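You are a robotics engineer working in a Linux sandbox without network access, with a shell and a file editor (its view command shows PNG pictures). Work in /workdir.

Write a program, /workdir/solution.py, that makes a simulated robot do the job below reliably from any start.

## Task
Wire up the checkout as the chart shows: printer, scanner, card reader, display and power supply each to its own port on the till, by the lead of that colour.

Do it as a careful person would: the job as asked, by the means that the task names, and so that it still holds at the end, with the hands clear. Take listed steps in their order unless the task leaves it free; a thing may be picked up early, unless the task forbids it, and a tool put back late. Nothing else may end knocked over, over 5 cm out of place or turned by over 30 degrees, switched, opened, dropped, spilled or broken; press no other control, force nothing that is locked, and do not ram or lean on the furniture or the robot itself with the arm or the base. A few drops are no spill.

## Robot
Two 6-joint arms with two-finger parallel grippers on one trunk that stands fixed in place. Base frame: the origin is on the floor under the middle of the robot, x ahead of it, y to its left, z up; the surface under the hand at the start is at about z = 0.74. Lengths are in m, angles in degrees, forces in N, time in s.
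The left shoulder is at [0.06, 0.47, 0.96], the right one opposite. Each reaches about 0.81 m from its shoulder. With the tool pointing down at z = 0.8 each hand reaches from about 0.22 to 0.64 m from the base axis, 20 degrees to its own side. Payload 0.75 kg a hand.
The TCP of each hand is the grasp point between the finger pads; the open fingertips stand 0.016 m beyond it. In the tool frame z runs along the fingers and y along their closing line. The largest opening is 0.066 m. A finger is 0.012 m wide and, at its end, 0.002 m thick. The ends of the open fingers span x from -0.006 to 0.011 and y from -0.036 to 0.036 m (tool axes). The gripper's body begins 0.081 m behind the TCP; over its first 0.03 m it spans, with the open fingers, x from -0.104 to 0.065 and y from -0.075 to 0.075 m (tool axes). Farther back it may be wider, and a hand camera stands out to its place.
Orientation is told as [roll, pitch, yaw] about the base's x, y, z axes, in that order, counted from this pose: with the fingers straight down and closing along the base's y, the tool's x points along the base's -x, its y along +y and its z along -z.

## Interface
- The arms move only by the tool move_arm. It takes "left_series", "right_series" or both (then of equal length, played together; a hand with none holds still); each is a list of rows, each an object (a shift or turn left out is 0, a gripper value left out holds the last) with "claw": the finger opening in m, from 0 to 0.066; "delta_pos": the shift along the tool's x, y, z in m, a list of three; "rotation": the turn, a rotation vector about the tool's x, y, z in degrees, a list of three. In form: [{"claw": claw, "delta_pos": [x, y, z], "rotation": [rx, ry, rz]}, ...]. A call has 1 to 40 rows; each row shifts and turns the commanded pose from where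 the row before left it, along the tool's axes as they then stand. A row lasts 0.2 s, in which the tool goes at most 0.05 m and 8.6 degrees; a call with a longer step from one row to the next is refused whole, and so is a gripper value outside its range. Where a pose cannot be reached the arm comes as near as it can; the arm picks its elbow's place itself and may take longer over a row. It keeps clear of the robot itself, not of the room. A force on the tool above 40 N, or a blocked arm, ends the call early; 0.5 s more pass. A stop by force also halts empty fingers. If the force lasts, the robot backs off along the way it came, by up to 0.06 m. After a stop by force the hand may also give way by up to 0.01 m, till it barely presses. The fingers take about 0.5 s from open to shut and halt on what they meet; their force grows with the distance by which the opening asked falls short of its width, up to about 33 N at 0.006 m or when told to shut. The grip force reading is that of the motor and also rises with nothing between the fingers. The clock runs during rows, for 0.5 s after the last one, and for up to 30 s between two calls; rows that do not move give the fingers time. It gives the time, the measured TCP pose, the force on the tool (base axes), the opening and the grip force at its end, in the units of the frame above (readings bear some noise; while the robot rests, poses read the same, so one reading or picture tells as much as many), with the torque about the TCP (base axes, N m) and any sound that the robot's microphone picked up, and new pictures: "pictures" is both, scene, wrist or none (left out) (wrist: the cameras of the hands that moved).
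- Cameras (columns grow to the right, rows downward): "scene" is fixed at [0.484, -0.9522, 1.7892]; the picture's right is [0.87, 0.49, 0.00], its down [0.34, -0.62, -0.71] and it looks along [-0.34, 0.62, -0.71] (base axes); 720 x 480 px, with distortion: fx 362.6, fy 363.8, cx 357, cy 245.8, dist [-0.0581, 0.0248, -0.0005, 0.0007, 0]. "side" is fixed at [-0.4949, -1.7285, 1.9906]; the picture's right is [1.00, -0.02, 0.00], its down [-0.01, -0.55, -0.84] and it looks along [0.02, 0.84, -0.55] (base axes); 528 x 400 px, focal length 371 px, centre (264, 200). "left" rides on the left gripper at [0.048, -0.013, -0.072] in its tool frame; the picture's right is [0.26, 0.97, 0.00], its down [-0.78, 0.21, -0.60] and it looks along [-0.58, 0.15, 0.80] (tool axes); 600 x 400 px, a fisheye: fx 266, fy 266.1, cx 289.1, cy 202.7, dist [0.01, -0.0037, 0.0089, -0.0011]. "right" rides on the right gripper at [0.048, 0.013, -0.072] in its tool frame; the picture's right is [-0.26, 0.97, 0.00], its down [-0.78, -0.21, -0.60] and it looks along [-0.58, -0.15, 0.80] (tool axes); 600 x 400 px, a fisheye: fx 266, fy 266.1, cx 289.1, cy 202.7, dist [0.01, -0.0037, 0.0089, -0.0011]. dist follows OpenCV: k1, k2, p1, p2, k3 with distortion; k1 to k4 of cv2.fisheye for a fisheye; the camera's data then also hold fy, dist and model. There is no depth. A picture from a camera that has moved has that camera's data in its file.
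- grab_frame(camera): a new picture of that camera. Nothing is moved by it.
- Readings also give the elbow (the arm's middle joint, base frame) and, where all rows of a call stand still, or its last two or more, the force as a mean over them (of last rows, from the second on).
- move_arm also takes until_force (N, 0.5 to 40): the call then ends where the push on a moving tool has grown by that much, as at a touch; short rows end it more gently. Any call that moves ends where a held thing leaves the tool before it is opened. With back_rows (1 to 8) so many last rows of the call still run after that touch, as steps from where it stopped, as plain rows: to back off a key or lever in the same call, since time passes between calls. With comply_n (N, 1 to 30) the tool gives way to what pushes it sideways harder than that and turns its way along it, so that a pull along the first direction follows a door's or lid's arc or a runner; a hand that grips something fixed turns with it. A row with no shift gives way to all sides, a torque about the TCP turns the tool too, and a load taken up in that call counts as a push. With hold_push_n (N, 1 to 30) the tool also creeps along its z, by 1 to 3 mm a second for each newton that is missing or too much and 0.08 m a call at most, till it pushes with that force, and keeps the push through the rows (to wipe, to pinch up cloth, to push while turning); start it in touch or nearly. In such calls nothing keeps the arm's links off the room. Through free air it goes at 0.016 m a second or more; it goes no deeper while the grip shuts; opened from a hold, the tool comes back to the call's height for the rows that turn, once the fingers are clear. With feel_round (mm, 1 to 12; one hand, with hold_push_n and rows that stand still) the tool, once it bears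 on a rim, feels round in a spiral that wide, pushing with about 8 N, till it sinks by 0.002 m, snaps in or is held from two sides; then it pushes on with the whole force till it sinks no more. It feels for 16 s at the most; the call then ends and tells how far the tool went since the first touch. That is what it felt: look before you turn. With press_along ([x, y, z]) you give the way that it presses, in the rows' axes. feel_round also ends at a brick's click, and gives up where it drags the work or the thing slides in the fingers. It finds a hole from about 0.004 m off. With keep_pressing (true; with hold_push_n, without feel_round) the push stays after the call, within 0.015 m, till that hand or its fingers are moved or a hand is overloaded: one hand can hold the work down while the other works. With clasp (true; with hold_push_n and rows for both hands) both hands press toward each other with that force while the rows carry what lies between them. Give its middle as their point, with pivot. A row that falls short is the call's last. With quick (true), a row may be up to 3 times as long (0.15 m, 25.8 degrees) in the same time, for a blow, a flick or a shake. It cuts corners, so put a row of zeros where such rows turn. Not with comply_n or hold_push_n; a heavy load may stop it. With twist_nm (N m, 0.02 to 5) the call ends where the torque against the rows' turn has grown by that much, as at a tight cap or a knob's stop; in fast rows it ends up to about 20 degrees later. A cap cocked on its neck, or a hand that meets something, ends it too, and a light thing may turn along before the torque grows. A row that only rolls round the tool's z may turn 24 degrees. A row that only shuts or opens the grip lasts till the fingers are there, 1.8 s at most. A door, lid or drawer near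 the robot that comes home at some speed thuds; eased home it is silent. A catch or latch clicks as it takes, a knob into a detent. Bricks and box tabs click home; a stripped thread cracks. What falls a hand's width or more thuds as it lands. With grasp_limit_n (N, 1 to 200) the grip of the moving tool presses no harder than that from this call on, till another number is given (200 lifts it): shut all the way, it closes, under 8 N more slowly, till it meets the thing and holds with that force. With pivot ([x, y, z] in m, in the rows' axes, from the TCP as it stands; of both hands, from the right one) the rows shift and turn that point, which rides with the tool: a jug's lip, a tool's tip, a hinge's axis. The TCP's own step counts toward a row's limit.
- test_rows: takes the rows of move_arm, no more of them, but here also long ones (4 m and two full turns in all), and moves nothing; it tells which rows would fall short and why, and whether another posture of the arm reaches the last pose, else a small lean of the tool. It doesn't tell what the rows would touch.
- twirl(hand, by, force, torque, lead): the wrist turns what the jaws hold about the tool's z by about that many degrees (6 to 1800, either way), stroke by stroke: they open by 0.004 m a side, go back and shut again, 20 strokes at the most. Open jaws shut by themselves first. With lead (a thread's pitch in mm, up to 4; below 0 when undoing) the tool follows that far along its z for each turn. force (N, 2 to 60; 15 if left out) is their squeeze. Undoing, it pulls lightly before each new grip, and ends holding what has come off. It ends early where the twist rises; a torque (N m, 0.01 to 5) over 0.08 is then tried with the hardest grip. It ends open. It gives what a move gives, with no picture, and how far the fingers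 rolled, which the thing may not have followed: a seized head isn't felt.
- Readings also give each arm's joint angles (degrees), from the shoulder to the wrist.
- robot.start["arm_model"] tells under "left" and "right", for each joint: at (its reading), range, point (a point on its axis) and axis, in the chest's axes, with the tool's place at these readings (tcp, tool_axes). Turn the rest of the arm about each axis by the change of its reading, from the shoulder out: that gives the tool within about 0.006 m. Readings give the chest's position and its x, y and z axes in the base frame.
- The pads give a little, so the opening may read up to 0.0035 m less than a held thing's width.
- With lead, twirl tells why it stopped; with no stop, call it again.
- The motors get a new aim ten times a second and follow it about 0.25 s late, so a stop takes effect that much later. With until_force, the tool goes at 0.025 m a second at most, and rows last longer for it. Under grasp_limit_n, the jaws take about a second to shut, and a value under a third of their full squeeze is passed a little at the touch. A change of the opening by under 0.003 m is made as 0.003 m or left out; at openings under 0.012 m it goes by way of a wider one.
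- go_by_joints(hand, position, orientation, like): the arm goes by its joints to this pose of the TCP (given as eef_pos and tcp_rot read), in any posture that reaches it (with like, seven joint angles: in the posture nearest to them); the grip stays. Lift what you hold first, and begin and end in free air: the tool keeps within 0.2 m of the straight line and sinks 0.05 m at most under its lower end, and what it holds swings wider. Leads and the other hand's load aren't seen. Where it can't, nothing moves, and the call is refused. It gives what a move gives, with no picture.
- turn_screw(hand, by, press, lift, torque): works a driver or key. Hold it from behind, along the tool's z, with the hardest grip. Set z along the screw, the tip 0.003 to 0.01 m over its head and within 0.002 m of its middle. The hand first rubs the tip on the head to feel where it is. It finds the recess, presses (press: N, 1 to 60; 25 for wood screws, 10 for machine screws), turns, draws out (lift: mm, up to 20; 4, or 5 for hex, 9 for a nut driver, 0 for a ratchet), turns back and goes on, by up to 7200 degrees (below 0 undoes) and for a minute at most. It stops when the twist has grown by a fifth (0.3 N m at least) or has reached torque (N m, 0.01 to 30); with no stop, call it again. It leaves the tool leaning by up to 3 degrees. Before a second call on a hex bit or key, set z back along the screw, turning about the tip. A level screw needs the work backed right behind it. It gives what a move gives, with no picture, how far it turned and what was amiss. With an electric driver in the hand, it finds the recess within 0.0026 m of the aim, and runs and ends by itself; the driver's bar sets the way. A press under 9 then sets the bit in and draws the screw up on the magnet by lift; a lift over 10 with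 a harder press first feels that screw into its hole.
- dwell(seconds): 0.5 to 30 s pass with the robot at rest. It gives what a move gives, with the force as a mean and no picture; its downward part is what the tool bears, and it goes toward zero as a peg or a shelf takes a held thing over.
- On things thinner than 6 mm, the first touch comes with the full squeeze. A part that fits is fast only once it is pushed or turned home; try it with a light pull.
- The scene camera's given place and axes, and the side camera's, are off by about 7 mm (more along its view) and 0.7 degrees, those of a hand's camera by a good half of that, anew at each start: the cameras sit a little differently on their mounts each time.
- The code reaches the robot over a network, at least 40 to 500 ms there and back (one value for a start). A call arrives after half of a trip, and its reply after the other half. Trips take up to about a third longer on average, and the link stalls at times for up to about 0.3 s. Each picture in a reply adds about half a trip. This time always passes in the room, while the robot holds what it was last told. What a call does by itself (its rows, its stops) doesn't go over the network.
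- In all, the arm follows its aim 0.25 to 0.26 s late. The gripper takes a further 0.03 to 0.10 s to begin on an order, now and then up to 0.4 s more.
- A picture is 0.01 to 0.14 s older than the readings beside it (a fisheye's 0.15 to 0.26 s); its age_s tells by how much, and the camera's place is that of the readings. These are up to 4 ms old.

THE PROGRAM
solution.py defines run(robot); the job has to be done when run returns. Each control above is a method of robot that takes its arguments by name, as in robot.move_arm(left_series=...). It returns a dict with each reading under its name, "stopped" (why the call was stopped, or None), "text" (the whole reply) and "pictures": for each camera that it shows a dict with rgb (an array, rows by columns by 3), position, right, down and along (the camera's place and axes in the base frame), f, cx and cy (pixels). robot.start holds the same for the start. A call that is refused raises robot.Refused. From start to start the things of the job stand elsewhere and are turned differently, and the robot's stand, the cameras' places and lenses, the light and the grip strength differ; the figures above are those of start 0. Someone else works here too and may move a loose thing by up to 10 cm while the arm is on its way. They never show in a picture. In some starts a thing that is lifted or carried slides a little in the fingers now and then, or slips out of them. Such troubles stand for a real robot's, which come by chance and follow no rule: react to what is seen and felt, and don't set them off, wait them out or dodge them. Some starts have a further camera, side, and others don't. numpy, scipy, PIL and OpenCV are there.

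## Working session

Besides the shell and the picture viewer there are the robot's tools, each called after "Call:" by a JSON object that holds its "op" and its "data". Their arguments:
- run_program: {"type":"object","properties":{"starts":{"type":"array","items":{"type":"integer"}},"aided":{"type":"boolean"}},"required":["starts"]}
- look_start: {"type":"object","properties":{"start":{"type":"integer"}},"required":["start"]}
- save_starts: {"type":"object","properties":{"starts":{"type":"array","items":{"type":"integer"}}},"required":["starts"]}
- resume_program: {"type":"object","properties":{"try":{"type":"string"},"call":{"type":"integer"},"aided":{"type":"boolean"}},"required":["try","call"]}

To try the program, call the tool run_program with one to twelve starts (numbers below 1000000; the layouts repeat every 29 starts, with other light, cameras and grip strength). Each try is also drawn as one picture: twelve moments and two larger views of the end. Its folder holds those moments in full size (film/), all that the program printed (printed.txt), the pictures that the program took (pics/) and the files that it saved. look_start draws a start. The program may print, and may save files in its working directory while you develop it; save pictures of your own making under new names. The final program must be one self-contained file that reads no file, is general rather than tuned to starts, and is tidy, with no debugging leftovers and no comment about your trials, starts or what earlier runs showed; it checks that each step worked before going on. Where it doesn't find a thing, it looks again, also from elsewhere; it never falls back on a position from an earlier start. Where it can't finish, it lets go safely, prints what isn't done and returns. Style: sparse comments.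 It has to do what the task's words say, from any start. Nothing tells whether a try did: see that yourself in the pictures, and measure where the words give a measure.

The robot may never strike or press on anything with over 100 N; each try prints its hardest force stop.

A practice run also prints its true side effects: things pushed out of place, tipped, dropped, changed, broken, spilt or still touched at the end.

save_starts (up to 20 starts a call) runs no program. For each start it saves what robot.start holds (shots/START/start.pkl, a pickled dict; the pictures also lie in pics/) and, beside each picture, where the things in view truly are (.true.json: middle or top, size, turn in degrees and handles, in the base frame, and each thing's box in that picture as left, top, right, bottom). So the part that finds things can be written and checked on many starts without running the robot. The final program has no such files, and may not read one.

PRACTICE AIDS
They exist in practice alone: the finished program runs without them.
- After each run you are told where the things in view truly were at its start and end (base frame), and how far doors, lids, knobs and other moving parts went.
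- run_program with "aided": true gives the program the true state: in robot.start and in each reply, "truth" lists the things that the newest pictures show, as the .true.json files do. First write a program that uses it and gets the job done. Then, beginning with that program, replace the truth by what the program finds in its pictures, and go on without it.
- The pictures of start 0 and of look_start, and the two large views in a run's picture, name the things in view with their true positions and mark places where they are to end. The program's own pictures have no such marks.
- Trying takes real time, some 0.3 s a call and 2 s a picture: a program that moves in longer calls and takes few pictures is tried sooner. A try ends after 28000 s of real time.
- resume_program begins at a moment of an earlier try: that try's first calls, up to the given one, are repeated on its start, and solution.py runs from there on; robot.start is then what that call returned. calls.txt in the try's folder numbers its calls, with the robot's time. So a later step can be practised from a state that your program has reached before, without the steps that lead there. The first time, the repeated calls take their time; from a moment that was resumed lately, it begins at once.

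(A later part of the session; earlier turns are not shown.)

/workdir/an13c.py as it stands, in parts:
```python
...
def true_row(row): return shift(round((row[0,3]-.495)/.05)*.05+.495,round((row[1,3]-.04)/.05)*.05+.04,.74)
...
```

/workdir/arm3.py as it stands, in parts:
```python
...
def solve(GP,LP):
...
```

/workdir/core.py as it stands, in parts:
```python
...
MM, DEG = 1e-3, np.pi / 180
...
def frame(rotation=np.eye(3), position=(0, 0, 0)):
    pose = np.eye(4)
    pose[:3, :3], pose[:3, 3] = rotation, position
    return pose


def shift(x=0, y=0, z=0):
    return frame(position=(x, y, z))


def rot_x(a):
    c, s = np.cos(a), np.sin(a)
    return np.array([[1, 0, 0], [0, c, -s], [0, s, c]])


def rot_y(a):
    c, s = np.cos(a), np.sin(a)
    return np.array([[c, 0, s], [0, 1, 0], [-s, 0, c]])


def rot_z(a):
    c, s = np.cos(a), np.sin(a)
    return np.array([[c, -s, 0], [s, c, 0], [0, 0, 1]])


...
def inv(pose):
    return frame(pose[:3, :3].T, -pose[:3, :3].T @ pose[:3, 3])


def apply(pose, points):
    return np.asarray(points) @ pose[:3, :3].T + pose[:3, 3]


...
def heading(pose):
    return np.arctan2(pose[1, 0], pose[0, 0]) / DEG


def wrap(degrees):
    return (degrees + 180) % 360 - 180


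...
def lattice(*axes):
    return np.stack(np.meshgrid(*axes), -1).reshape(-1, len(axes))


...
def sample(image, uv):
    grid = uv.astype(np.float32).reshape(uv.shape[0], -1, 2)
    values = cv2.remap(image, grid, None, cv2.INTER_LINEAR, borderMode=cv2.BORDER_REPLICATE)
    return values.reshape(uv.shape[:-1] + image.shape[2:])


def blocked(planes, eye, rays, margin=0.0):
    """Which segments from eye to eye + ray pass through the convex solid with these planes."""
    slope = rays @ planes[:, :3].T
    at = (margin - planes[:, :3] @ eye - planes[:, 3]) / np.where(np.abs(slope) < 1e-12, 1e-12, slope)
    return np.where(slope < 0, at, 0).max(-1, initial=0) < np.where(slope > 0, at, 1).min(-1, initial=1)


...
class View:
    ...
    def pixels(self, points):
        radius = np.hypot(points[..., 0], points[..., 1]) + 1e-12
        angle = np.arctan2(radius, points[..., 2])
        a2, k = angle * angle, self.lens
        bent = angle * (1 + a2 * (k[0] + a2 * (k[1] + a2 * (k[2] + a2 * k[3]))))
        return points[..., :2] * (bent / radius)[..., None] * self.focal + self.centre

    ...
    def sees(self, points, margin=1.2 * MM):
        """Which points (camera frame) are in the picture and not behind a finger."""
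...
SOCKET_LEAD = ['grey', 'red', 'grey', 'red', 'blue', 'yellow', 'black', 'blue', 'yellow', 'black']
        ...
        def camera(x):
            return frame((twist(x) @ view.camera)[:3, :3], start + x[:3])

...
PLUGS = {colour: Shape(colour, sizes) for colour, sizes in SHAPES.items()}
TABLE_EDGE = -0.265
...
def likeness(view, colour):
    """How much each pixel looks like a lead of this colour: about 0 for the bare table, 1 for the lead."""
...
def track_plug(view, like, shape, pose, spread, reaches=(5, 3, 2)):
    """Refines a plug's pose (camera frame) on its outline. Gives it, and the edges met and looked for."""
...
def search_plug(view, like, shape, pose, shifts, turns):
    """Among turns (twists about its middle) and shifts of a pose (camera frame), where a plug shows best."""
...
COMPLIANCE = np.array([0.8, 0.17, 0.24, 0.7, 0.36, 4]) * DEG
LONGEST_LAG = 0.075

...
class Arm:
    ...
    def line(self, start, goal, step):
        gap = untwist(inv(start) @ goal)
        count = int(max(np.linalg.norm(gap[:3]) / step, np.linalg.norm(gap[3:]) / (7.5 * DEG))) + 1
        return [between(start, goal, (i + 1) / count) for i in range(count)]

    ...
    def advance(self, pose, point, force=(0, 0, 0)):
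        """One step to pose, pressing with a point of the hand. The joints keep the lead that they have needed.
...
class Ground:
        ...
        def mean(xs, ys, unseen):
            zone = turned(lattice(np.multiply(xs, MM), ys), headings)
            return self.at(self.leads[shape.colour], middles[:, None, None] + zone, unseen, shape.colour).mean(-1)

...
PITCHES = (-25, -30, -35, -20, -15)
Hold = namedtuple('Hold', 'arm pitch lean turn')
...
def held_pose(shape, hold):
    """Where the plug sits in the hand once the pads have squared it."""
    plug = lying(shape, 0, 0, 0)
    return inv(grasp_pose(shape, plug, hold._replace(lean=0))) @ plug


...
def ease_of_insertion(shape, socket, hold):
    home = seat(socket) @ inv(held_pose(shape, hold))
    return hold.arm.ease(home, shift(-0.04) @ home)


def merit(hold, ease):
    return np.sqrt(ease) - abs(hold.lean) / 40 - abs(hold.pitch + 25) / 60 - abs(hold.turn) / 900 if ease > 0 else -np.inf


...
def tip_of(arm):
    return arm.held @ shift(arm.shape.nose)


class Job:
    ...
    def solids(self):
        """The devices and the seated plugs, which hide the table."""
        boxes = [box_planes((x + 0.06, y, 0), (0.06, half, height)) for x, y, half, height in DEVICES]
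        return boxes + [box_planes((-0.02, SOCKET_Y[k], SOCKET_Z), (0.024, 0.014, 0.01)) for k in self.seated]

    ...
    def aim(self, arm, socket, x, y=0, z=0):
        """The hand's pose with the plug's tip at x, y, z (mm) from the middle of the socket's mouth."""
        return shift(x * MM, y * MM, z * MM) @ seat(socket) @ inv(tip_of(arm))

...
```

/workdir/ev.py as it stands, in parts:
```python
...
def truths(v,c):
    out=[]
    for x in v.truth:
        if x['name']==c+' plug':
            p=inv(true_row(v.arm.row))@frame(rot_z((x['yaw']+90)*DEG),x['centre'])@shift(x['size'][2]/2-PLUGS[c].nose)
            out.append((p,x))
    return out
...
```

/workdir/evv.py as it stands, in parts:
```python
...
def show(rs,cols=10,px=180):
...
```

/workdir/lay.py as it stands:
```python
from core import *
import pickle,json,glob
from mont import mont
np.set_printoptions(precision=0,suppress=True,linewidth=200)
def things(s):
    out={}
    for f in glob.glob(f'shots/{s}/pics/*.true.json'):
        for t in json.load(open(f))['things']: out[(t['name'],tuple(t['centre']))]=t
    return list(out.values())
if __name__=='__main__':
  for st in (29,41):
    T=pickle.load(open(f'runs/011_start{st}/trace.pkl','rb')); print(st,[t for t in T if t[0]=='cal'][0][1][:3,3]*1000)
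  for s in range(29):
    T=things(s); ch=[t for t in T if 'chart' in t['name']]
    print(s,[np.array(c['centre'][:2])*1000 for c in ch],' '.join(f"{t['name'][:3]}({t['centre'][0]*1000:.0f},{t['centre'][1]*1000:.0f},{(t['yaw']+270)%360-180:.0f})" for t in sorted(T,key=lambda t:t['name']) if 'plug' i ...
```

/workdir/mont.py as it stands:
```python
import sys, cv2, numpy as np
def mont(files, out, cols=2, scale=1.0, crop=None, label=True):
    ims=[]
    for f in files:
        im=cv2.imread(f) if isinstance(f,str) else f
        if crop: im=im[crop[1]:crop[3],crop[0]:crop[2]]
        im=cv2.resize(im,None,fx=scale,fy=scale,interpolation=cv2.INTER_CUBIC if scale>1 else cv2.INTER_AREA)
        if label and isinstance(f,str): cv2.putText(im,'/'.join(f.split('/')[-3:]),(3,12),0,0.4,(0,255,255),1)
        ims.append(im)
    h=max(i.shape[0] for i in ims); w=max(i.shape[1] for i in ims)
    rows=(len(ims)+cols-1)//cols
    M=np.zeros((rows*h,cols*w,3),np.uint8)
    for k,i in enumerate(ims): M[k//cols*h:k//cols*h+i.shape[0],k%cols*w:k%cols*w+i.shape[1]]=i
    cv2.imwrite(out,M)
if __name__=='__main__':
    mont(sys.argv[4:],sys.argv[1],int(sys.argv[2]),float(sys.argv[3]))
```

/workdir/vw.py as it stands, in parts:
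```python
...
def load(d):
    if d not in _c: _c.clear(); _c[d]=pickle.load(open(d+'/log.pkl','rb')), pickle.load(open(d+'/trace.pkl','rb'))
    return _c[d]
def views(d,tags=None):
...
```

View /workdir/v/a.png

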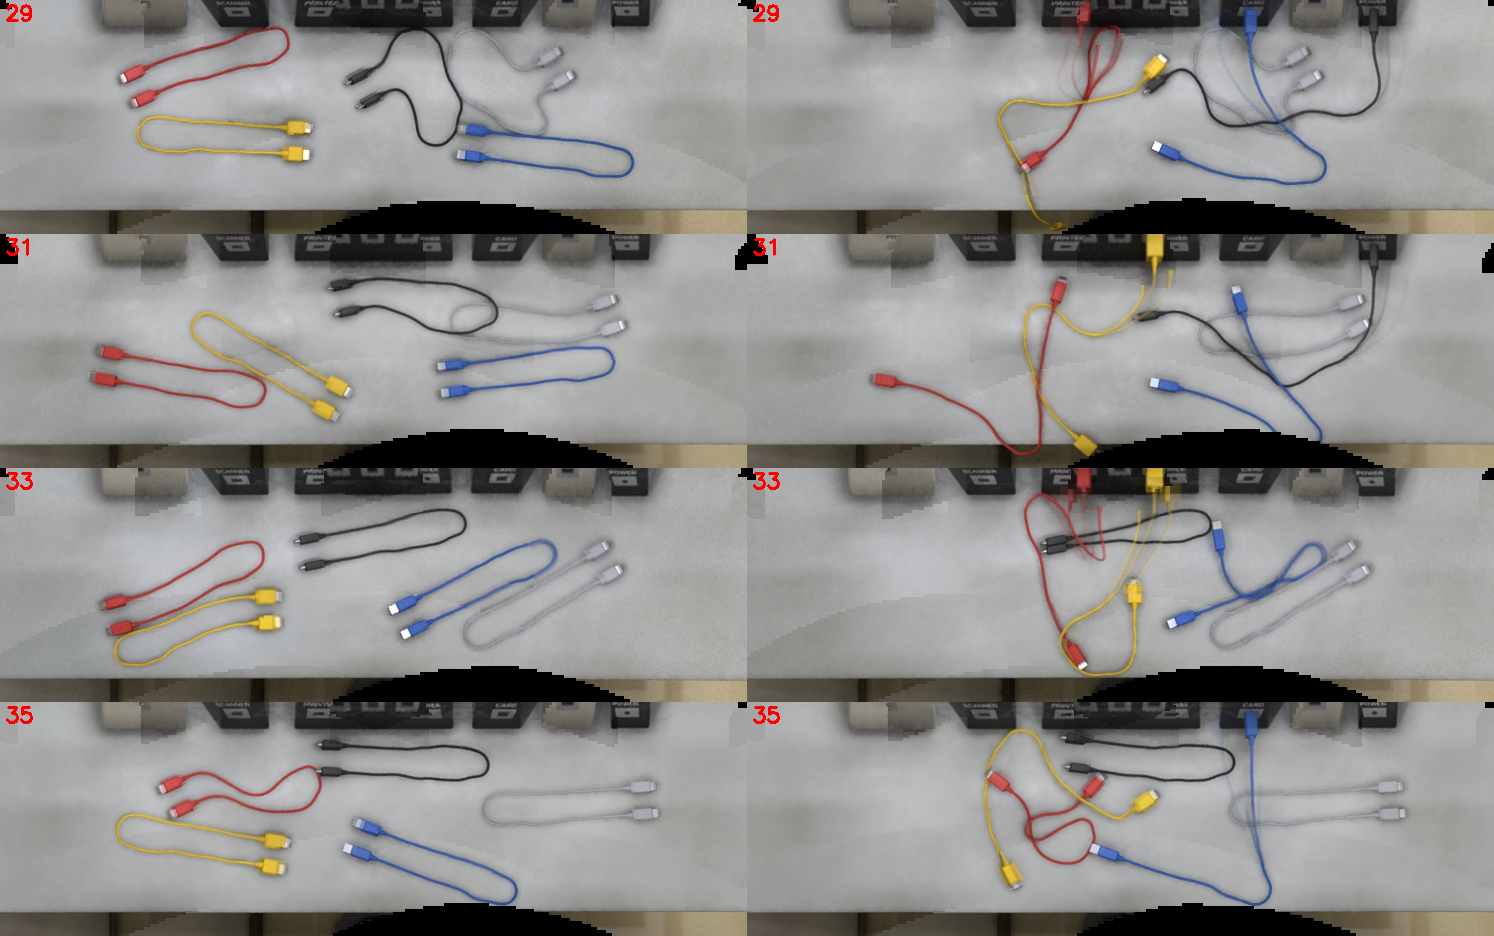

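```bash
cd /workdir && cat > ev3.py <<'E'
from ev import *
R=pickle.load(open('ev.pkl','rb'))
np.set_printoptions(precision=2)
print(len(R), {d for r in R for d in [r[1]]})
from collections import defaultdict
G=defaultdict(list)
for r in R: G[r[1],r[2],r[4]].append(r)
rows=defaultdict(list)
for k,rs in G.items():
    hits=[r for r in rs if r[0]=='hit']
    for r in rs:
        lab=r[0]
        if lab=='hit':
            for o in hits:
                if np.linalg.norm((apply(o[11],[-.015,0,0])-apply(r[11],[-.015,0,0]))[:2])<.02 and abs(wrap(heading(o[11])-heading(r[11])))>90 and o[8]+o[7]>r[8]+r[7]: lab='rev'
        rows[k[2]].append((lab,r[9],r[12]))
for grp in (('red','blue','yellow'),('grey',),('black',)):
    X=np.array([np.r_[f,s] for c in grp for l,s,f in rows[c] if l!='near']); Y=np.array([l=='hit' for c in grp for l,s,f in rows[c] if l!='near'])
    for lab in ('hit','rev','near','false'):
        Z=np.array([f for c in grp for l,s,f in rows[c] if l==lab])
        if len(Z): print(grp[0],lab,len(Z),*np.percentile(Z,[5,50,95],axis=0).T)
    m,s=X.mean(0),X.std(0)+1e-6; Z=np.c_[(X-m)/s,np.ones(len(X))]; w=np.zeros(Z.shape[1])
    for _ in range(30):
        p=1/(1+np.exp(-Z@w)); w-=np.linalg.solve(Z.T*(p*(1-p))@Z+3*np.eye(len(w)),Z.T@(p-Y)+3*w)
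    print(' w',w[:-1]/s,'b',w[-1]-w[:-1]@(m/s),'err',((p>.5)&~Y).sum(),((p<.5)&Y).sum())
print('share score fill rough light noselike nosebright taillike taildark side')
E
python ev3.py
```

```text
13762 {'runs/013_start30', 'runs/012_start29', 'runs/013_start41', 'runs/013_start31', 'runs/013_start35', 'runs/012_start41', 'runs/013_start32', 'runs/013_start33', 'runs/013_start34', 'runs/013_start29'}
red hit 1939 [0.43 0.77 0.98] [0.77 1.11 1.33] [0.91 0.99 1.  ] [0.02 0.04 0.13] [-0.09  0.08  0.29] [0.   0.03 0.59] [-0.42  0.08  0.4 ] [0.88 1.   1.  ] [-0.2  -0.11  0.01]
red rev 852 [0.31 0.57 0.72] [0.7  0.86 1.  ] [0.87 0.99 1.  ] [0.02 0.05 0.16] [-0.14  0.06  0.25] [0.  0.9 1. ] [-0.27 -0.05  0.3 ] [0.   0.25 1.  ] [-0.47 -0.1   0.3 ]
red near 4474 [0.   0.39 0.67] [0.69 0.89 1.26] [0.46 0.9  1.  ] [0.02 0.11 0.3 ] [-0.16  0.09  0.28] [0.   0.03 1.  ] [-0.44 -0.07  0.26] [0.   0.85 1.  ] [-0.53 -0.1   0.17]
red false 3335 [0.   0.23 0.46] [0.64 0.77 0.93] [0.   0.26 0.73] [0.02 0.1  0.53] [-0.75 -0.07  0.06] [0.   0.   0.94] [-0.66  0.05  0.49] [0.   0.73 1.  ] [-0.24  0.06  0.56]
 w [ 8.06  7.45  4.09  4.68  4.41 -1.17  1.78  4.39 -1.39 -0.22] b -18.859392550266485 err 140 121
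grey hit 147 [0.41 0.68 0.88] [0.63 0.72 0.84] [0.67 0.79 0.9 ] [0.02 0.03 0.1 ] [-0.11  0.05  0.11] [0.   0.   0.46] [-0.5  -0.24  0.46] [0.5  0.78 0.99] [-0.23 -0.09 -0.01]
grey rev 15 [0.31 0.5  0.62] [0.6  0.62 0.67] [0.69 0.86 0.92] [0.03 0.06 0.17] [-0.01  0.07  0.13] [0.18 0.8  0.99] [-0.25 -0.06  0.04] [0.   0.4  0.93] [-0.79  0.09  0.42]
grey near 247 [0.29 0.54 0.81] [0.6  0.68 0.82] [0.54 0.77 0.89] [0.01 0.06 0.26] [-0.18  0.04  0.11] [0.   0.05 0.76] [-0.39 -0.08  0.42] [0.   0.68 0.97] [-0.75 -0.11  0.12]
grey false 11 [0.   0.3  0.47] [0.6  0.61 0.62] [0.08 0.39 0.68] [0.06 0.12 0.19] [-0.17 -0.05  0.09] [0.   0.13 0.78] [-0.64  0.08  0.16] [0.   0.64 0.89] [-0.26 -0.02  0.16]
 w [ 2.73 10.65  2.35 -7.68 -2.16 -3.58  1.27  2.5  -1.04 -0.65] b -9.461931429417493 err 3 2
black hit 469 [0.41 0.79 1.  ] [0.78 1.   1.26] [0.74 0.96 1.  ] [0.03 0.05 0.26] [-1.15 -0.84 -0.67] [0.   0.06 0.53] [0.48 0.79 1.2 ] [0.79 1.   1.  ] [-0.57 -0.3   0.05]
black rev 160 [0.31 0.65 0.85] [0.7  0.89 1.03] [0.87 0.99 1.  ] [0.03 0.1  0.29] [-1.12 -0.94 -0.76] [0.01 0.96 1.  ] [-0.31  0.2   1.23] [0.   0.39 1.  ] [-0.26  0.35  0.92]
black near 494 [0.17 0.4  0.6 ] [0.71 0.87 1.03] [0.66 0.91 1.  ] [0.14 0.29 0.48] [-1.38 -0.96 -0.66] [0.   0.07 1.  ] [-0.02  0.79  1.3 ] [0.02 0.96 1.  ] [-0.57 -0.    0.75]
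black false 1619 [0.  0.3 0.5] [0.64 0.83 1.01] [0.   0.78 1.  ] [0.03 0.18 0.53] [-1.87 -0.82 -0.02] [0.   0.57 1.  ] [-0.33  0.24  1.35] [0.02 0.98 1.  ] [-0.64 -0.09  0.7 ]
 w [ 7.33  6.01  5.11 -2.56  2.93 -0.25  2.1   0.53 -3.13  0.  ] b -13.775523955418171 err 35 49
share score fill rough light noselike nosebright taillike taildark side
```

```bash
cd /workdir && python lay.py | tail -29 | cut -c1-230; cat > rc.py <<'E'
from core import *
import pickle
np.set_printoptions(precision=1,suppress=True,linewidth=250)
class R: pass
r=R(); r.start=pickle.load(open('shots/0/start.pkl','rb'))
job=Job(r)
for rx,ry in ((.495,-.01),(.495,.04),(.495,.09),(.445,.04)):
    print(rx,ry)
    for a in job.arms:
        a.row=shift(rx,ry,.74); out=[]
        for k in range(10):
            sh=PLUGS[SOCKET_LEAD[k]]; es=[(ease_of_insertion(sh,k,Hold(a,p,0,0)),p) for p in PITCHES]; e,p=max(es,key=lambda t:merit(Hold(a,t[1],0,0),t[0]))
            if e<=0: out.append('      -      '); continue
            a.shape=sh; a.held=held_pose(sh,Hold(a,p,0,0)); pose=job.aim(a,k,4); a.reading=a.row@pose; a.send=lambda x:0
            import core; core.LONGEST_LAG=.067
            f=a.advance(pose,tip_of(a),(30,0,0)); f2=a.advance(pose,tip_of(a),(22,0,0))
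            out.append(f'{e:.1f}/{p} {f[0]:.0f},{f[1]:.0f}|{f2[1]:.0f}')
        print(a.name[0],'  '.join(out))
E
python rc.py; python tr.py p runs/013_start31 | cut -c1-900 | head -12
```

```text
0 [] bla(384,45,118) bla(419,63,118) blu(300,-107,83) blu(340,-112,83) gre(411,-242,-61) gre(447,-222,-61) red(388,386,115) red(424,402,115) yel(304,159,-93) yel(344,156,-93)
1 [] bla(398,87,111) bla(435,102,111) blu(287,-98,122) blu(324,-75,131) gre(314,-301,-92) gre(359,-310,-96) red(388,405,64) red(422,385,62) yel(304,80,-108) yel(338,65,-104)
2 [] bla(419,78,103) bla(458,87,103) blu(299,-83,97) blu(338,-78,97) gre(392,-318,-71) gre(430,-305,-71) red(317,440,80) red(356,433,80) yel(272,114,-119) yel(307,94,-119)
3 [] bla(413,93,104) bla(452,103,104) blu(323,-86,102) blu(362,-78,101) gre(395,-221,-106) gre(433,-232,-106) red(408,422,86) red(448,419,86) yel(291,217,-97) yel(331,213,-97)
4 [] bla(389,129,101) bla(428,137,101) blu(293,-24,116) blu(329,-7,116) gre(377,-317,-60) gre(411,-297,-60) red(296,417,105) red(335,427,105) yel(303,202,-89) yel(343,203,-89)
5 [] bla(382,50,111) bla(420,64,111) blu(254,-59,92) blu(294,-57,92) gre(366,-324,-103) gre(405,-333,-103) red(409,284,54) red(441,260,54) yel(324,142,-94) yel(364,139,-94)
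6 [] bla(430,55,88) bla(470,54,88) blu(309,10,70) blu(346,-4,70) gre(366,-414,-86) gre(406,-412,-86) red(375,277,115) red(411,294,115) yel(288,146,-99) yel(327,139,-99)
7 [array([756., -74.])] bla(408,122,95) bla(448,126,95) blu(265,-42,68) blu(302,-57,68) gre(378,-364,-79) gre(417,-357,-79) red(395,418,89) red(435,418,89) yel(300,74,-98) yel(340,68,-98)
8 [] bla(408,152,53) bla(441,128,53) blu(269,-11,87) blu(311,-13,88) gre(410,-242,-88) gre(450,-240,-88) red(285,414,68) red(322,400,68) yel(293,152,-103) yel(332,143,-103)
9 [] bla(422,168,100) bla(461,175,100) blu(256,5,96) blu(296,9,96) gre(396,-324,-102) gre(435,-332,-102) red(319,461,75) red(357,450,75) yel(298,125,-115) yel(334,108,-115)
10 [] bla(341,48,91) bla(381,49,91) blu(309,-130,109) blu(346,-117,109) gre(376,-240,-71) gre(414,-227,-71) red(381,411,90) red(421,411,90) yel(333,154,-82) yel(373,159,-82)
11 [] bla(411,110,92) bla(434,92,102) blu(276,-91,104) blu(315,-81,104) gre(400,-293,-95) gre(440,-296,-96) red(387,337,77) red(443,281,85) yel(287,38,-102) yel(340,25,-112)
12 [array([700.,  30.])] bla(328,35,75) bla(367,25,75) blu(277,-172,118) blu(312,-152,120) gre(364,-420,-93) gre(420,-442,-93) red(332,370,109) red(369,383,109) yel(215,72,-84) yel(255,77,-84)
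13 [array([755., 138.])] bla(422,198,113) bla(458,214,113) blu(307,-15,74) blu(345,-26,74) gre(399,-194,-121) gre(434,-215,-121) red(324,503,64) red(360,485,64) yel(277,154,-106) yel(315,143,-106)
14 [] bla(402,90,69) bla(441,78,70) blu(248,-60,102) blu(291,-34,101) gre(281,-291,-101) gre(330,-285,-97) red(425,472,87) red(465,471,86) yel(268,82,-116) yel(306,69,-117)
15 [] bla(413,84,86) bla(453,81,86) blu(248,103,83) blu(288,98,83) gre(408,-256,-118) gre(443,-275,-118) red(421,398,88) red(461,397,88) yel(307,200,-81) yel(347,206,-81)
16 [array([710., -66.])] bla(343,90,102) bla(382,98,102) blu(247,-162,118) blu(283,-143,118) gre(391,-465,-91) gre(431,-466,-91) red(334,277,59) red(369,257,59) yel(261,34,-118) yel(296,16,-118)
17 [] bla(463,235,104) bla(501,245,104) blu(354,76,100) blu(393,83,99) gre(449,-275,-79) gre(488,-267,-78) red(441,541,124) red(474,564,124) yel(369,246,-108) yel(407,234,-108)
18 [] bla(392,73,68) bla(430,58,68) blu(284,-103,108) blu(322,-91,108) gre(404,-247,-66) gre(441,-231,-66) red(348,408,84) red(388,403,84) yel(299,205,-67) yel(336,221,-67)
19 [] bla(418,115,81) bla(458,108,81) blu(325,-128,64) blu(361,-145,64) gre(366,-354,-78) gre(405,-346,-78) red(419,383,72) red(457,370,72) yel(316,133,-73) yel(354,145,-73)
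20 [array([757.,  40.])] bla(387,53,116) bla(423,71,116) blu(315,-43,92) blu(355,-41,92) gre(304,-326,-63) gre(339,-308,-63) red(391,423,116) red(427,441,116) yel(253,122,-85) yel(293,126,-85)
21 [] bla(424,109,85) bla(464,105,85) blu(311,-74,100) blu(350,-67,100) gre(293,-312,-101) gre(332,-320,-101) red(404,452,77) red(443,443,77) yel(304,194,-92) yel(344,192,-92)
22 [] bla(394,133,117) bla(430,151,117) blu(417,-15,95) blu(457,-12,95) gre(392,-283,-76) gre(431,-274,-76) red(425,328,83) red(465,323,83) yel(295,103,-109) yel(333,90,-109)
23 [] bla(407,77,93) bla(447,80,93) blu(328,-90,74) blu(366,-101,74) gre(437,-413,-75) gre(476,-403,-75) red(407,298,116) red(443,315,116) yel(265,156,-93) yel(305,154,-93)
24 [array([707.,  62.])] bla(383,261,89) bla(423,260,89) blu(277,107,92) blu(318,108,92) gre(279,-231,-69) gre(316,-217,-68) red(439,595,106) red(478,606,106) yel(222,202,-125) yel(255,179,-125)
25 [] bla(412,89,107) bla(450,101,107) blu(299,-29,97) blu(339,-24,97) gre(395,-265,-78) gre(434,-257,-78) red(428,431,93) red(468,433,93) yel(320,144,-83) yel(360,149,-83)
26 [array([764., -20.])] bla(428,126,94) bla(468,129,94) blu(290,-95,106) blu(325,-88,104) gre(359,-353,-76) gre(400,-372,-89) red(389,313,40) red(421,280,54) yel(307,73,-85) yel(358,67,-98)
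27 [array([754.,  16.])] bla(393,104,115) bla(430,120,115) blu(323,-159,95) blu(363,-156,95) gre(303,-346,-93) gre(343,-348,-93) red(380,335,80) red(419,328,80) yel(284,49,-89) yel(324,50,-89)
28 [] bla(384,190,97) bla(424,195,97) blu(290,15,109) blu(371,38,107) gre(328,-262,-83) gre(369,-262,-92) red(406,453,67) red(442,434,64) yel(306,208,-95) yel(340,186,-102)
0.495 -0.01
l 0.9/-15 30,0|0  1.0/-25 29,-2|0  1.0/-25 27,-10|-3  1.0/-25 26,-13|-6  0.9/-30 25,-16|-8        -              -              -              -              -      
r       -              -              -        0.5/-35 24,17|9  1.0/-25 25,15|7  1.0/-25 26,12|4  1.0/-25 27,8|2  1.0/-25 30,1|0  1.0/-15 30,0|0  0.7/-15 30,0|0
0.495 0.04
l 0.8/-15 30,0|0  0.9/-25 30,0|0  1.0/-25 28,-6|0  1.0/-25 27,-10|-3  1.0/-25 26,-13|-5  1.0/-30 25,-15|-7  0.0/-35 24,-18|-10        -              -              -      
r       -              -              -              -        0.4/-35 24,17|9  0.9/-25 25,15|7  1.0/-25 26,12|5  1.0/-25 28,5|0  1.0/-20 30,0|0  0.9/-15 30,0|0
0.495 0.09
l 0.7/-15 30,0|0  1.0/-15 30,0|0  1.0/-25 29,-2|0  1.0/-25 28,-6|0  1.0/-25 27,-9|-2  1.0/-25 26,-12|-5  0.8/-25 25,-15|-7        -              -              -      
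r       -              -              -              -              -        0.2/-35 24,17|9  0.8/-25 25,15|7  1.0/-25 27,9|2  1.0/-25 30,1|0  1.0/-15 30,0|0
0.445 0.04
l 0.5/-15 30,0|0  1.0/-20 30,0|0  1.0/-25 28,-5|0  1.0/-25 27,-9|-2  1.0/-25 26,-13|-4  1.0/-25 25,-16|-7  0.8/-35 24,-18|-10        -              -              -      
r       -              -              -              -        0.9/-30 24,18|9  1.0/-25 25,16|7  1.0/-25 26,12|4  1.0/-25 29,3|0  0.9/-20 30,0|0  0.6/-15 30,0|0
===== runs/013_start31 [492.7  44.9 737.6]

#56 plan 3 l(-25, 0, 0) 1.00 (-128,405,79) c55/55 p1.3,6.6,-2.7(2,0,0|4) #84 stuck[1.4 2.8 1.1] W p1.3,1.5,-0.4(2,0,0|2) p1.7,1.6,-0.7(3,0,0|5) p1.8,1.5,-0.7(4,0,0|7) p2.0,1.4,-0.7(6,0,0|8) p2.1,1.4,-0.7(8,0,0|10) p3.2,1.1,-0.1(11,0,0|12) p3.6,1.2,-0.6(14,0,0|13) p5.1,1.0,-0.7(17,0,0|17) p7.2,1.1,-0.5(20,-1,0|16) p10.1,1.1,-0.4(22,-3,0|18)! #114 stuck[10.   0.3 -0.6] W p2.0,1.6,-0.6(2,0,0|2) p2.1,1.5,-0.5(3,0,0|4) p2.2,1.5,-0.6(4,0,0|3) p2.2,1.7,-0.4(6,0,0|8) p2.3,1.7,-0.4(8,0,0|7) p2.2,1.8,-0.4(11,0,0|11) p2.4,1.9,-0.6(14,0,0|14) p2.3,1.8,-0.4(17,0,0|17) p5.3,1.3,0.8(19,-2,0|15) p6.6,1.1,2.5(21,-5,0|21) p7.1,1.1,3.4(24,-7,0|27) p7.2,1.0,3.4(26,-10,0|31) p7.5,0.7,3.5(28,-13,0|34) #152 stuck[7.1 0.1 3.4] W p-1.2,-6.6,-4.9(6,0,0|12) p-1.0,-15.0,-8.4(14,0,0|20) p3.7,0.1,-4.4(27,0,0|11) #192 stuck[3.6 1.  1.5] W 
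   #198 TROUBLE 3 not in 
#206 plan 9 r(-20, -20, 0) 0.16 (-37,57,102) c36/46 p2.2,0.6,-0.3(2,0,0|2) p2.2,0.6,-0.3(3,0,0|4) p2.8,0.7,-0.3(4,0,0|5) p2.9,0.8,-0.3(6,0,0|6) p3.3,0.8,-0.3(8,0,0|9) p3.9,0.9,-0.1(11,0,0|10) p4.6,1.0,-0.1(14,0,0|13) p5.5,0.9,-0.1(17,0,0|17) p6.0,1.0,-0.0(20,0,0|21) p9.6,1.1,0.8(23,0,0|21)! #244 stuck[9.4 0.5 1.1] W 
   #264 TROUBLE 9 stopped in row 5 (right hand): it sank and bears again, or is held fro #267 stuck[10.   0.5 -1.3] W p5.3,0.7,1.3(6,0,0|8) p6.9,0.8,0.7(14,0,0|22) p7.0,0.9,0.4(21,0,0|25) p13.7,1.0,-0.9(28,0,0|31)! #293 stuck[13.7  1.2 -1.1] W 
   #302 TROUBLE 9 the black plug sticks in its socket 
   #302 TROUBLE 9 stopped in row 5 (right hand): the arm was blocked (hand on something  
#310 plan 5 l(-30, 0, 0) 0.92 (-193,37,-120) c56/56 p-0.5,-1.2,0.1(2,0,0|2) p0.4,-0.4,0.0(3,0,0|3) p1.6,-0.2,0.4(4,0,0|7) p1.9,-0.1,0.8(6,0,0|9) p2.8,-0.0,0.6(8,0,0|10) p4.0,0.3,1.0(11,0,0|10) p7.0,0.3,2.7(14,-1,0|15) p7.8,0.0,3.0(16,-4,0|22)! #345 stuck[ 7.9 -0.5  3. ] W p-0.3,-0.5,2.2(2,0,0|7) p-0.1,-0.2,2.4(3,0,0|3) p0.1,-0.2,2.3(4,0,0|5) p0.3,-0.0,2.4(6,0,0|7) p0.7,0.2,2.3(8,0,0|9) #376 stuck[ 0.5 -0.1  2.4] W p-1.4,-1.2,0.8(2,0,0|9) p-1.4,-1.2,0.8(3,0,0|9) p-1.4,-1.1,0.8(4,0,0|9) p-1.3,-1.1,0.7(6,0,0|14) p0.8,0.4,1.0(8,0,0|10) #401 stuck[ 0.6 -0.   1.1] W p-0.5,-0.3,0.5(2,0,0|3) p0.3,-0.2,0.1(3,0,0|5) p0.9,-0.0,0.1(4,0,0|4) p1.6,0.1,0.4(6,0,0|6) p2.2,-0.2,0.1(8,0,0|8) p2.5,0.0,0.2(11,0,0|10) p2.5,0.3,0.4(14,-1,0|15) p3.0,0.2,0.5(16,-4,0|16) p5.4,-0.1,0.1(18,-6,0|14) p5.7,-0.2,0.2(20,-9,0|22) p7.1,-0.1,0.2(22,-12,0|24)! 
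#436 plan 7 r(-25, 0, 0) 1.00 (-157,-107,92) c48/54 
   #457 TROUBLE 7 stopped in row 5 (right hand): it sank and bears again, or is held fro #460 stuck[ 3.6 -0.2 -2.6] W p6.0,2.5,2.5(6,0,0|16) p6.2,2.8,2.6(14,0,0|14) 
   #476 TROUBLE 7 stopped in row 11 (right hand): the force on the tool passed its limit #479 stuck[ 2.7  1.1 -4.8] W p-2.2,-0.1,-2.1(2,0,0|2) p-0.6,-1.5,0.5(3,0,0|3) p0.6,-0.8,3.0(4,0,0|8) p2.0,-0.2,5.7(6,0,0|13) #503 stuck[-3.3 -0.3 -1.3] W p-2.4,-1.2,-1.1(2,0,0|3) p-1.7,-2.2,-0.0(3,0,0|3) p-0.5,-2.3,1.9(4,0,0|7) p1.6,-1.0,5.6(6,0,0|10) p8.3,-2.6,8.2(27,0,0|29) #542 stuck[9.2 0.7 7.2] W 
```

```bash
cd /workdir && cat > src/d_find.py <<'E'


# ---- Loose plugs and cables ----

CELL = 1.5 * MM
PLACES = np.stack(np.meshgrid(np.arange(TABLE_EDGE - 0.02, 0.05, CELL), np.arange(-0.66, 0.75, CELL)), -1)
BRIGHT = ('red', 'blue', 'yellow')
FAINTNESS = {'grey': 0.55}
Found = namedtuple('Found', 'quality pose')


def lying(shape, x, y, degrees, on_side=False):
    return frame(rot_z(degrees * DEG) @ rot_x(90 * DEG * on_side), (x, y, shape.half[2 - on_side]))


def on_its_side(plug):
    return bool(abs(plug[2, 2]) < 0.7)


def turned(points, degrees):
    """Level points turned by each of these angles."""
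    return (points @ [1, 1j] * np.exp(1j * DEG * np.asarray(degrees))[..., None])[..., None].view(float)


def read_map(image, places, corner=PLACES[0, 0], outside=0):
    return sample(np.pad(image, 1, constant_values=outside), np.atleast_2d((places[..., :2] - corner) / CELL) + 1)


def same_plug(shape, a, b):
    along, across, _ = np.abs(apply(inv(frame(rot_z(heading(a) * DEG), apply(a, shape.centre))), apply(b, shape.centre)))
    return along < 26 * MM and across < shape.half_width + 2 * MM


def distinct(shape, plugs):
    kept = []
    for plug in sorted(plugs, key=lambda plug: -plug.quality):
        if not any(same_plug(shape, other.pose, plug.pose) for other in kept):
            kept.append(plug)
    return kept


class Ground:
    """A picture laid flat on the table: where it is in sight, and how much each place looks like each lead."""

    def __init__(self, view, solids):
        self.view, eye = view, view.camera[:3, 3]
        self.rows = np.abs(PLACES[:, 0, 1] - eye[1]) < 0.21
        self.places = PLACES[self.rows]
        x, y = np.moveaxis(self.places, -1, 0)
        points = np.stack([x, y, 4 * MM + 0 * x], -1)
        in_camera = apply(inv(view.camera), points)
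        seen = view.sees(in_camera[::2, ::2]) & (np.linalg.norm(in_camera[::2, ::2], axis=-1) < 0.03 + 1.4 * eye[2])
        for solid in solids:
            seen &= ~blocked(solid, eye, points[::2, ::2] - eye, 1.5 * MM)
        self.seen = cv2.resize(seen.astype(np.float32), x.shape[::-1], interpolation=cv2.INTER_NEAREST)
        self.alike = {colour: likeness(view, colour) for colour in PLUGS}
        self.leads = {colour: sample(like, view.pixels(in_camera)).clip(0, 1) * self.seen for colour, like in self.alike.items()}
        self.leads['grey'] *= (1 - cv2.dilate(self.leads['blue'], np.ones((3, 3)))) * (1 - self.leads['black'])
        for colour in ('black', 'grey'):
            self.leads[colour][(x < TABLE_EDGE) | (y < -0.55)] = 0

    def shown(self, colour, places, unseen):
        """How much these places look like the lead; where they are hidden, also by another lead, the value unseen."""
        seen = self.seen * np.min([1 - self.leads[other] for other in BRIGHT if other != colour], 0)
        return read_map(self.leads[colour] * seen + unseen * (1 - seen), places, self.places[0, 0], unseen)

    def shape_score(self, shape, middles, headings, half_width):
        """How much a body with a tail and bare surroundings shows at each middle (rows) and heading (columns)."""
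        def mean(xs, ys, unseen):
            zone = turned(lattice(np.multiply(xs, MM), ys), headings)
            return self.shown(shape.colour, middles[:, None, None] + zone, unseen).mean(-1)

        inner, outer = half_width - 2 * MM, half_width + np.array([3, 4.5]) * MM
        body = [mean(np.add(x, (-3, 0, 3)), (-inner, 0, inner), 0.45) for x in (-9, 0, 9)]
        flanks = [mean(np.arange(-12, 13, 4), side * outer, 0.3) for side in (1, -1)]
        front = mean((20, 23, 26), np.array([-4, 0, 4]) * MM, 0.2)
        shoulders = mean((-20, -23, -26), np.array([-6.5, 6.5]) * MM, 0.2)
        tail = mean((-17, -20, -23, -26, -29), [0], 0.6)
        return (0.5 * (np.min(body, 0) + np.mean(body, 0)) - 0.4 * np.min(flanks, 0) - 0.15 * np.max(flanks, 0)
                - 0.35 * front - 0.2 * shoulders + 0.35 * tail)

    def settle(self, shape, plug, span=3, turn=8):
        """Fits a lying plug's outline near this pose. Gives the pose, and the share of the outline that shows."""
        view, like, level = self.view, self.alike[shape.colour], plug[:3, :3].T @ rot_z(heading(plug) * DEG)
        steps = np.arange(-span, span + 0.1) * MM
        _, pose = search_plug(view, like, shape, inv(view.camera) @ plug, lattice(steps, steps, [0]) @ level.T,
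                              [np.r_[0, 0, 0, level[:, 2] * a * DEG] for a in np.linspace(-turn, turn, 5)])
        give = 0.15 / view.camera[2, 3]
        spread = np.r_[np.abs(level) @ [3, 3, 0.6 * give], np.abs(level) @ [2 * give, give, 4]]
        pose, met, sought = track_plug(view, like, shape, pose, spread, (3, 2))
        return view.camera @ pose, met / max(sought, 35)

    def looks(self, shape, plug):
        """How much the picture shows an even top, a metal nose and a tail of the lead's colour at this pose."""
        view, side = self.view, on_its_side(plug)
        level = inv(view.camera) @ frame(rot_z(heading(plug) * DEG) @ rot_y(-np.arcsin(plug[2, 0])), plug[:3, 3])
        middle = np.array([-1, 0, 1]) * MM
        top, nose, tail = (view.pixels(apply(level, lattice(np.multiply(xs, MM), ys, [z])))[:, None] for xs, ys, z in (
            (np.arange(-27, -2, 2), np.linspace(-1, 1, 5) * (shape.half[1 + side] - 2.8 * MM), shape.half[2 - side]),
            ((4, 6, 8), middle, shape.nose_half[1 - side]), ((-33, -36, -39), middle, 2.5 * MM)))
        light = np.log(sample(view.relative, top).max(-1) + 0.03)
        glint = np.log(sample(view.relative, nose).max() + 0.03) - light.mean()
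        top, nose, tail = (sample(self.alike[shape.colour], uv).clip(0, 1).mean() for uv in (top, nose, tail))
        looks = 0.5 * top + 0.3 * tail - 0.3 * nose - min(light.std(), 0.3) - 0.05 * side
        if shape.colour == 'black':
            looks += 0.5 * min(glint - 0.6, 0) + 0.5 * min(light.mean() + 1.15, 0) - light.std()
        return looks + FAINTNESS.get(shape.colour, 0)

    def plugs(self, shape):
        """The plugs of this colour that lie in the picture; a clear one has a quality of about 2.7."""
        blob = cv2.GaussianBlur(self.leads[shape.colour], (0, 0), 2.2)
        middles = self.places[(blob > 0.42) & (self.places[..., 0] < 0.03)][:3000]
        headings, found = np.arange(0, 360, 12), []
        if not len(middles):
            return found
        scores = np.max([self.shape_score(shape, middles, headings, half) for half in shape.half[1:]], 0)
        for _ in range(8):
            i, j = np.unravel_index(scores.argmax(), scores.shape)
            if scores[i, j] < 1.2 - 0.5 - FAINTNESS.get(shape.colour, 0) / 3:
                break
            for side in (False, True)[:1 + (shape.colour != 'black')]:
                plug, share = self.settle(shape, lying(shape, *middles[i], headings[j], side) @ shift(shape.length / 2))
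                found.append(Found(share + scores[i, j] + self.looks(shape, plug), plug))
            along, across = np.abs(turned(middles - middles[i], -headings[j])).T
            scores[np.ix_((along < 10 * MM) & (across < 6 * MM), np.abs(wrap(headings - headings[j])) < 50)] = 0
        return distinct(shape, [plug for plug in found if plug.quality > 1.5])
E
cat src/[a-d]_*.py > core.py; sed -n '/^# ---- Plans/,$p' src/e_job.py >> core.py; echo "TRACE=[]" >> core.py
cat > ev2.py <<'E'
from ev import *
def one(d):
    R=[]
    for v in views(d,['down','hover']):
        job=Job.__new__(Job); job.seated=v.seated; G=Ground(v,job.solids())
        for c,sh in PLUGS.items():
            TT=truths(v,c); used=set()
            for q,f in G.plugs(sh):
                lab='false'; z=0
                for n,(p,x) in enumerate(TT):
                    mid=(inv(true_row(v.arm.row))@np.r_[x['centre'],1])[:3]
                    e=np.linalg.norm((apply(f,[sh.nose-x['size'][2]/2,0,0])-mid)[:2]); a=abs(wrap(heading(f)-heading(p))); side=abs(x['foot_top_z'][1]-x['foot_top_z'][0]-2*sh.half_width)<.0015 and c!='black'
                    if e<.016: lab='near'; z=mid[2]*1000; used.add(n)
                    if e<.007 and min(a,180-a)<8: lab='hit' if c=='blue' or side==on_its_side(f) else 'side'; break
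                R.append((lab,d,v.i,v.tag,c,0,0,q,0,on_its_side(f),z,f))
            for n,(p,x) in enumerate(TT):
                mid=(inv(true_row(v.arm.row))@np.r_[x['centre'],1])[:3]
                if n not in used and 0<mid[2]<.02 and read_map(G.seen,mid[:2]+turned(lattice([-.02,0,.02],[-.005,.005]),heading(p)),G.places[0,0]).min()>.9: R.append(('miss',d,v.i,v.tag,c,0,0,0,0,0,mid[2]*1000,p))
    return R
if __name__=='__main__':
    R=sum(Pool(2).map(one,sorted(sum((glob.glob(a) for a in sys.argv[1:]),[]))),[]); pickle.dump(R,open('ev.pkl','wb'))
    np.set_printoptions(precision=2)
    for c in PLUGS:
        for lab in ('hit','side','near','false','miss'):
            X=np.array([r[7] for r in R if r[0]==lab and r[4]==c])
            if len(X): print(c,lab,len(X),np.percentile(X,[1,5,20,50,80,95,100],axis=0))
E
time python ev2.py 'runs/013*' 'runs/012*'
```

```text
grey hit 114 [2.18 2.27 2.4  2.56 2.7  2.89 3.04]
grey side 25 [2.15 2.27 2.34 2.56 2.69 2.76 2.8 ]
grey near 9 [1.69 1.72 1.79 1.94 2.33 2.38 2.4 ]
grey false 13 [1.52 1.52 1.53 1.57 1.73 1.84 1.89]
red hit 145 [2.35 2.54 2.75 2.88 2.96 3.03 3.05]
red side 4 [1.74 1.77 1.86 2.24 2.67 2.83 2.88]
red near 4 [1.74 1.78 1.93 2.1  2.41 2.73 2.83]
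red false 14 [1.54 1.58 1.62 1.7  1.9  2.06 2.13]
blue hit 275 [2.15 2.35 2.68 2.82 2.93 3.03 3.07]
blue near 4 [1.82 1.92 2.29 2.65 2.69 2.7  2.7 ]
blue false 20 [1.5  1.51 1.52 1.58 1.7  2.04 2.36]
yellow hit 230 [1.97 2.6  2.7  2.78 2.91 3.06 3.12]
yellow side 4 [2.24 2.27 2.38 2.64 2.84 2.88 2.89]
yellow near 40 [1.55 1.58 1.91 2.54 2.86 2.94 3.  ]
yellow false 18 [1.51 1.51 1.52 1.55 1.62 1.68 1.69]
black hit 293 [1.69 1.9  2.18 2.42 2.76 2.93 2.99]
black near 17 [1.52 1.54 1.72 1.81 2.02 2.15 2.21]
black false 79 [1.5  1.51 1.55 1.71 1.84 2.05 2.16]
black miss 4 [0. 0. 0. 0. 0. 0. 0.]
real	3m20.858s
user	5m50.186s
sys	0m2.217s
```

```bash
cd /workdir && cat > g1.py <<'E'
from evv import *
S=lambda lab,c,rev=True: sorted([r for r in R if r[0]==lab and r[4]==c],key=lambda r:-r[7] if rev else r[7])
rs=S('side','grey')[::3]+S('side','red')[:1]+S('hit','black',False)[:40:4]+S('false','black')[:10]+S('near','yellow')[:20:4]+S('false','blue')[:2]+S('false','red')[:2]+S('near','grey')[:1]
show(rs,10,150)
E
python g1.py
```

```text
(no output)
```

View /workdir/v/a.png

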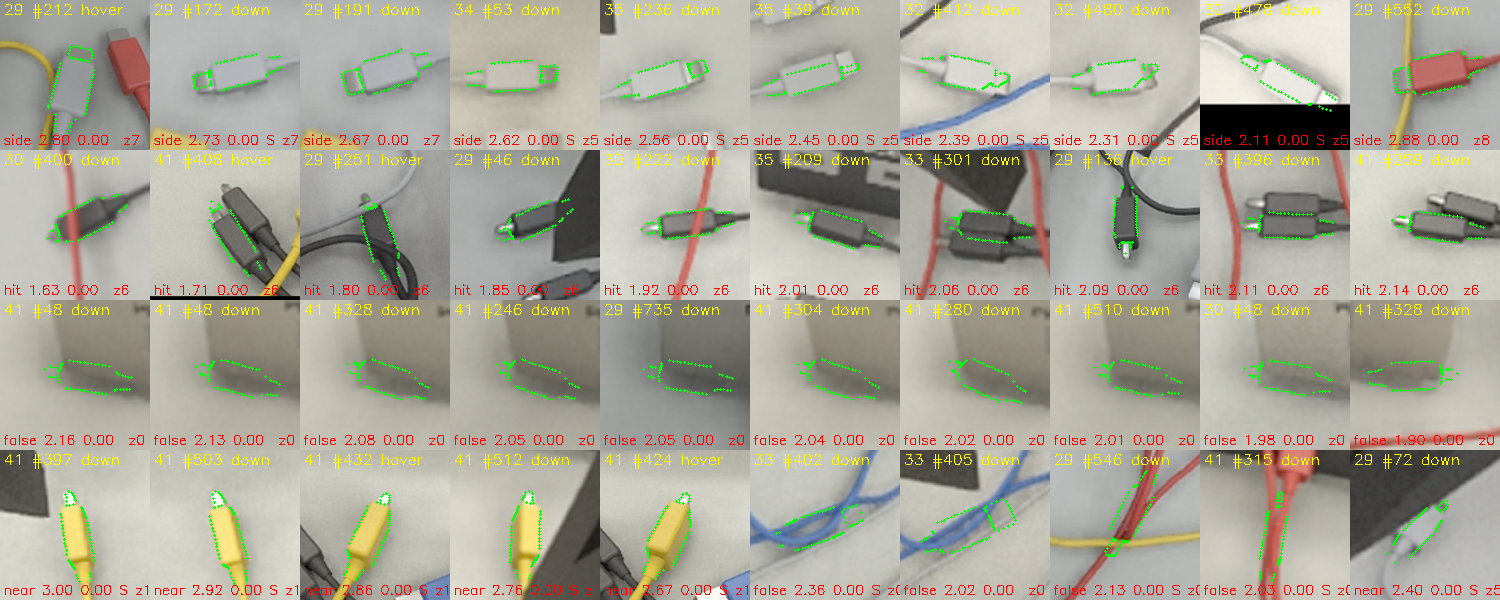

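```bash
cd /workdir && python - <<'E'
import re
s=open('src/d_find.py').read()
s=s.replace("""        for colour in ('black', 'grey'):
            self.leads[colour][(x < TABLE_EDGE) | (y < -0.55)] = 0
""","""        self.leads['black'][(x < TABLE_EDGE) | (x > -6 * MM) | (y < -0.55)] = 0
        self.leads['grey'][(x < TABLE_EDGE) | (y < -0.55)] = 0
""")
s=s.replace("- min(light.std(), 0.3) - 0.05 * side","- min(light.std(), 0.3) - (0.05 + 0.4 * faint) * side")
s=s.replace("        view, side = self.view, on_its_side(plug)\n        level = inv","        view, side, faint = self.view, on_its_side(plug), FAINTNESS.get(shape.colour, 0)\n        level = inv")
s=s.replace("return looks + FAINTNESS.get(shape.colour, 0)","return looks + faint")
s=s.replace("1.2 - 0.5 - FAINTNESS.get(shape.colour, 0) / 3","0.7 - FAINTNESS.get(shape.colour, 0) / 4")
s+='''

class Table:
    """What was last seen on the table: a map of each lead, and its loose plugs."""

    def __init__(self):
        self.leads = {colour: np.zeros(PLACES.shape[:2], np.float32) for colour in PLUGS}
        self.plugs = {colour: [] for colour in PLUGS}

    def update(self, ground):
        for colour, shape in PLUGS.items():
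            self.leads[colour][ground.rows] += ground.seen * (ground.leads[colour] - self.leads[colour][ground.rows])
            new, spine = ground.plugs(shape), lattice(np.linspace(-0.04, 0.01, 6), [-0.006, 0.006], [0])
            old = [plug for plug in self.plugs[colour]
                   if read_map(ground.seen, apply(plug.pose, spine), ground.places[0, 0]).min() < 0.5]
            self.plugs[colour] = distinct(shape, new + old)

    def taken(self, *but):
        """A map of the places on which a lead lies."""
        return np.max([np.clip(2 * lead - 0.5, 0, 1) for colour, lead in self.leads.items() if colour not in but], 0)

    def strands(self, colour):
        """Places on the middle line of a lead's cable, and its headings there."""
        lead = cv2.GaussianBlur(self.leads[colour], (0, 0), 1.5)
        xx, yy, xy = (cv2.GaussianBlur(cv2.Sobel(lead, -1, *order) / 4, (0, 0), 1.5) for order in ((2, 0), (0, 2), (1, 1)))
        ridge = np.hypot(xx - yy, 2 * xy)
        thin = cv2.blur(lead, (11, 11)) < 0.75 * lead
        on = thin & (xx + yy < -0.03) & (ridge > -0.7 * (xx + yy)) & (lead > 0.85 * cv2.dilate(lead, np.ones((3, 3))))
        return PLACES[on], 0.5 * np.arctan2(2 * xy, xx - yy)[on] / DEG
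'''
open('src/d_find.py','w').write(s)
s=open('src/d_arm.py').read()
s=s.replace("LONGEST_LAG = 0.075","LONGEST_LAG = 0.067")
open('src/d_arm.py','w').write(s)
E
cat src/[a-z]_*.py > core.py; echo "TRACE=[]" >> core.py
cat > g2.py <<'E'
from vw import *
ims=[]
for d in sys.argv[1:]:
    vs=list(views(d,['down']))[-7:]; T=Table()
    for v in vs:
        job=Job.__new__(Job); job.seated=v.seated; T.update(Ground(v,job.solids()))
    col=dict(grey=(200,200,200),red=(0,0,255),blue=(255,80,0),yellow=(0,220,255),black=(0,140,0))
    im=sum(T.leads[c][...,None]*np.array(col[c]) for c in col).clip(0,255).astype(np.uint8)//2
    im=cv2.resize(im,None,fx=2,fy=2)
    px=lambda p: tuple(((np.array(p[:2])-PLACES[0,0])/CELL*2+.5).round().astype(int).tolist())
    for c in col:
        P,H=T.strands(c)
        for p,h in list(zip(P,H))[::6]:
            e=np.array([np.cos(h*DEG),np.sin(h*DEG)])*.003; cv2.line(im,px(p-e),px(p+e),col[c],1)
        for q,p in T.plugs[c]: cv2.arrowedLine(im,px(apply(p,[-.03,0,0])),px(apply(p,[.01,0,0])),(255,255,255),1); print(d[-2:],c,round(q,2),on_its_side(p),(p[:2,3]*1000).round(),end='; ')
    ims.append(im.transpose(1,0,2)[::-1,::-1][:,200:-100].copy())
mont(ims,'v/a.png',1)
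E
python g2.py runs/013_start29 runs/013_start33
```

```text
29 grey 2.63 False [ -74. -297.]; 29 grey 2.52 False [ -40. -276.]; 29 grey 1.8 False [ -66. -220.]; 29 red 2.88 False [-210.  148.]; 29 blue 2.9 False [-183.  -59.]; 29 yellow 2.79 False [-52. -62.]; 29 black 2.28 False [-95. -43.]; 29 black 1.71 False [ -3. 406.]; 33 grey 2.56 False [-113. -371.]; 33 grey 2.23 False [ -77. -350.]; 33 red 2.76 False [-251.   59.]; 33 red 1.66 False [-20.  85.]; 33 blue 2.91 False [ -54. -145.]; 33 blue 2.87 False [-191.  -83.]; 33 blue 2.02 False [-146. -228.]; 33 blue 1.69 False [-120. -247.]; 33 yellow 2.92 False [-133.  -21.]; 33 yellow 1.67 False [  7. -73.]; 33 black 2.23 False [-84. 112.]; 33 black 2.21 False [-71. 113.]; 
```

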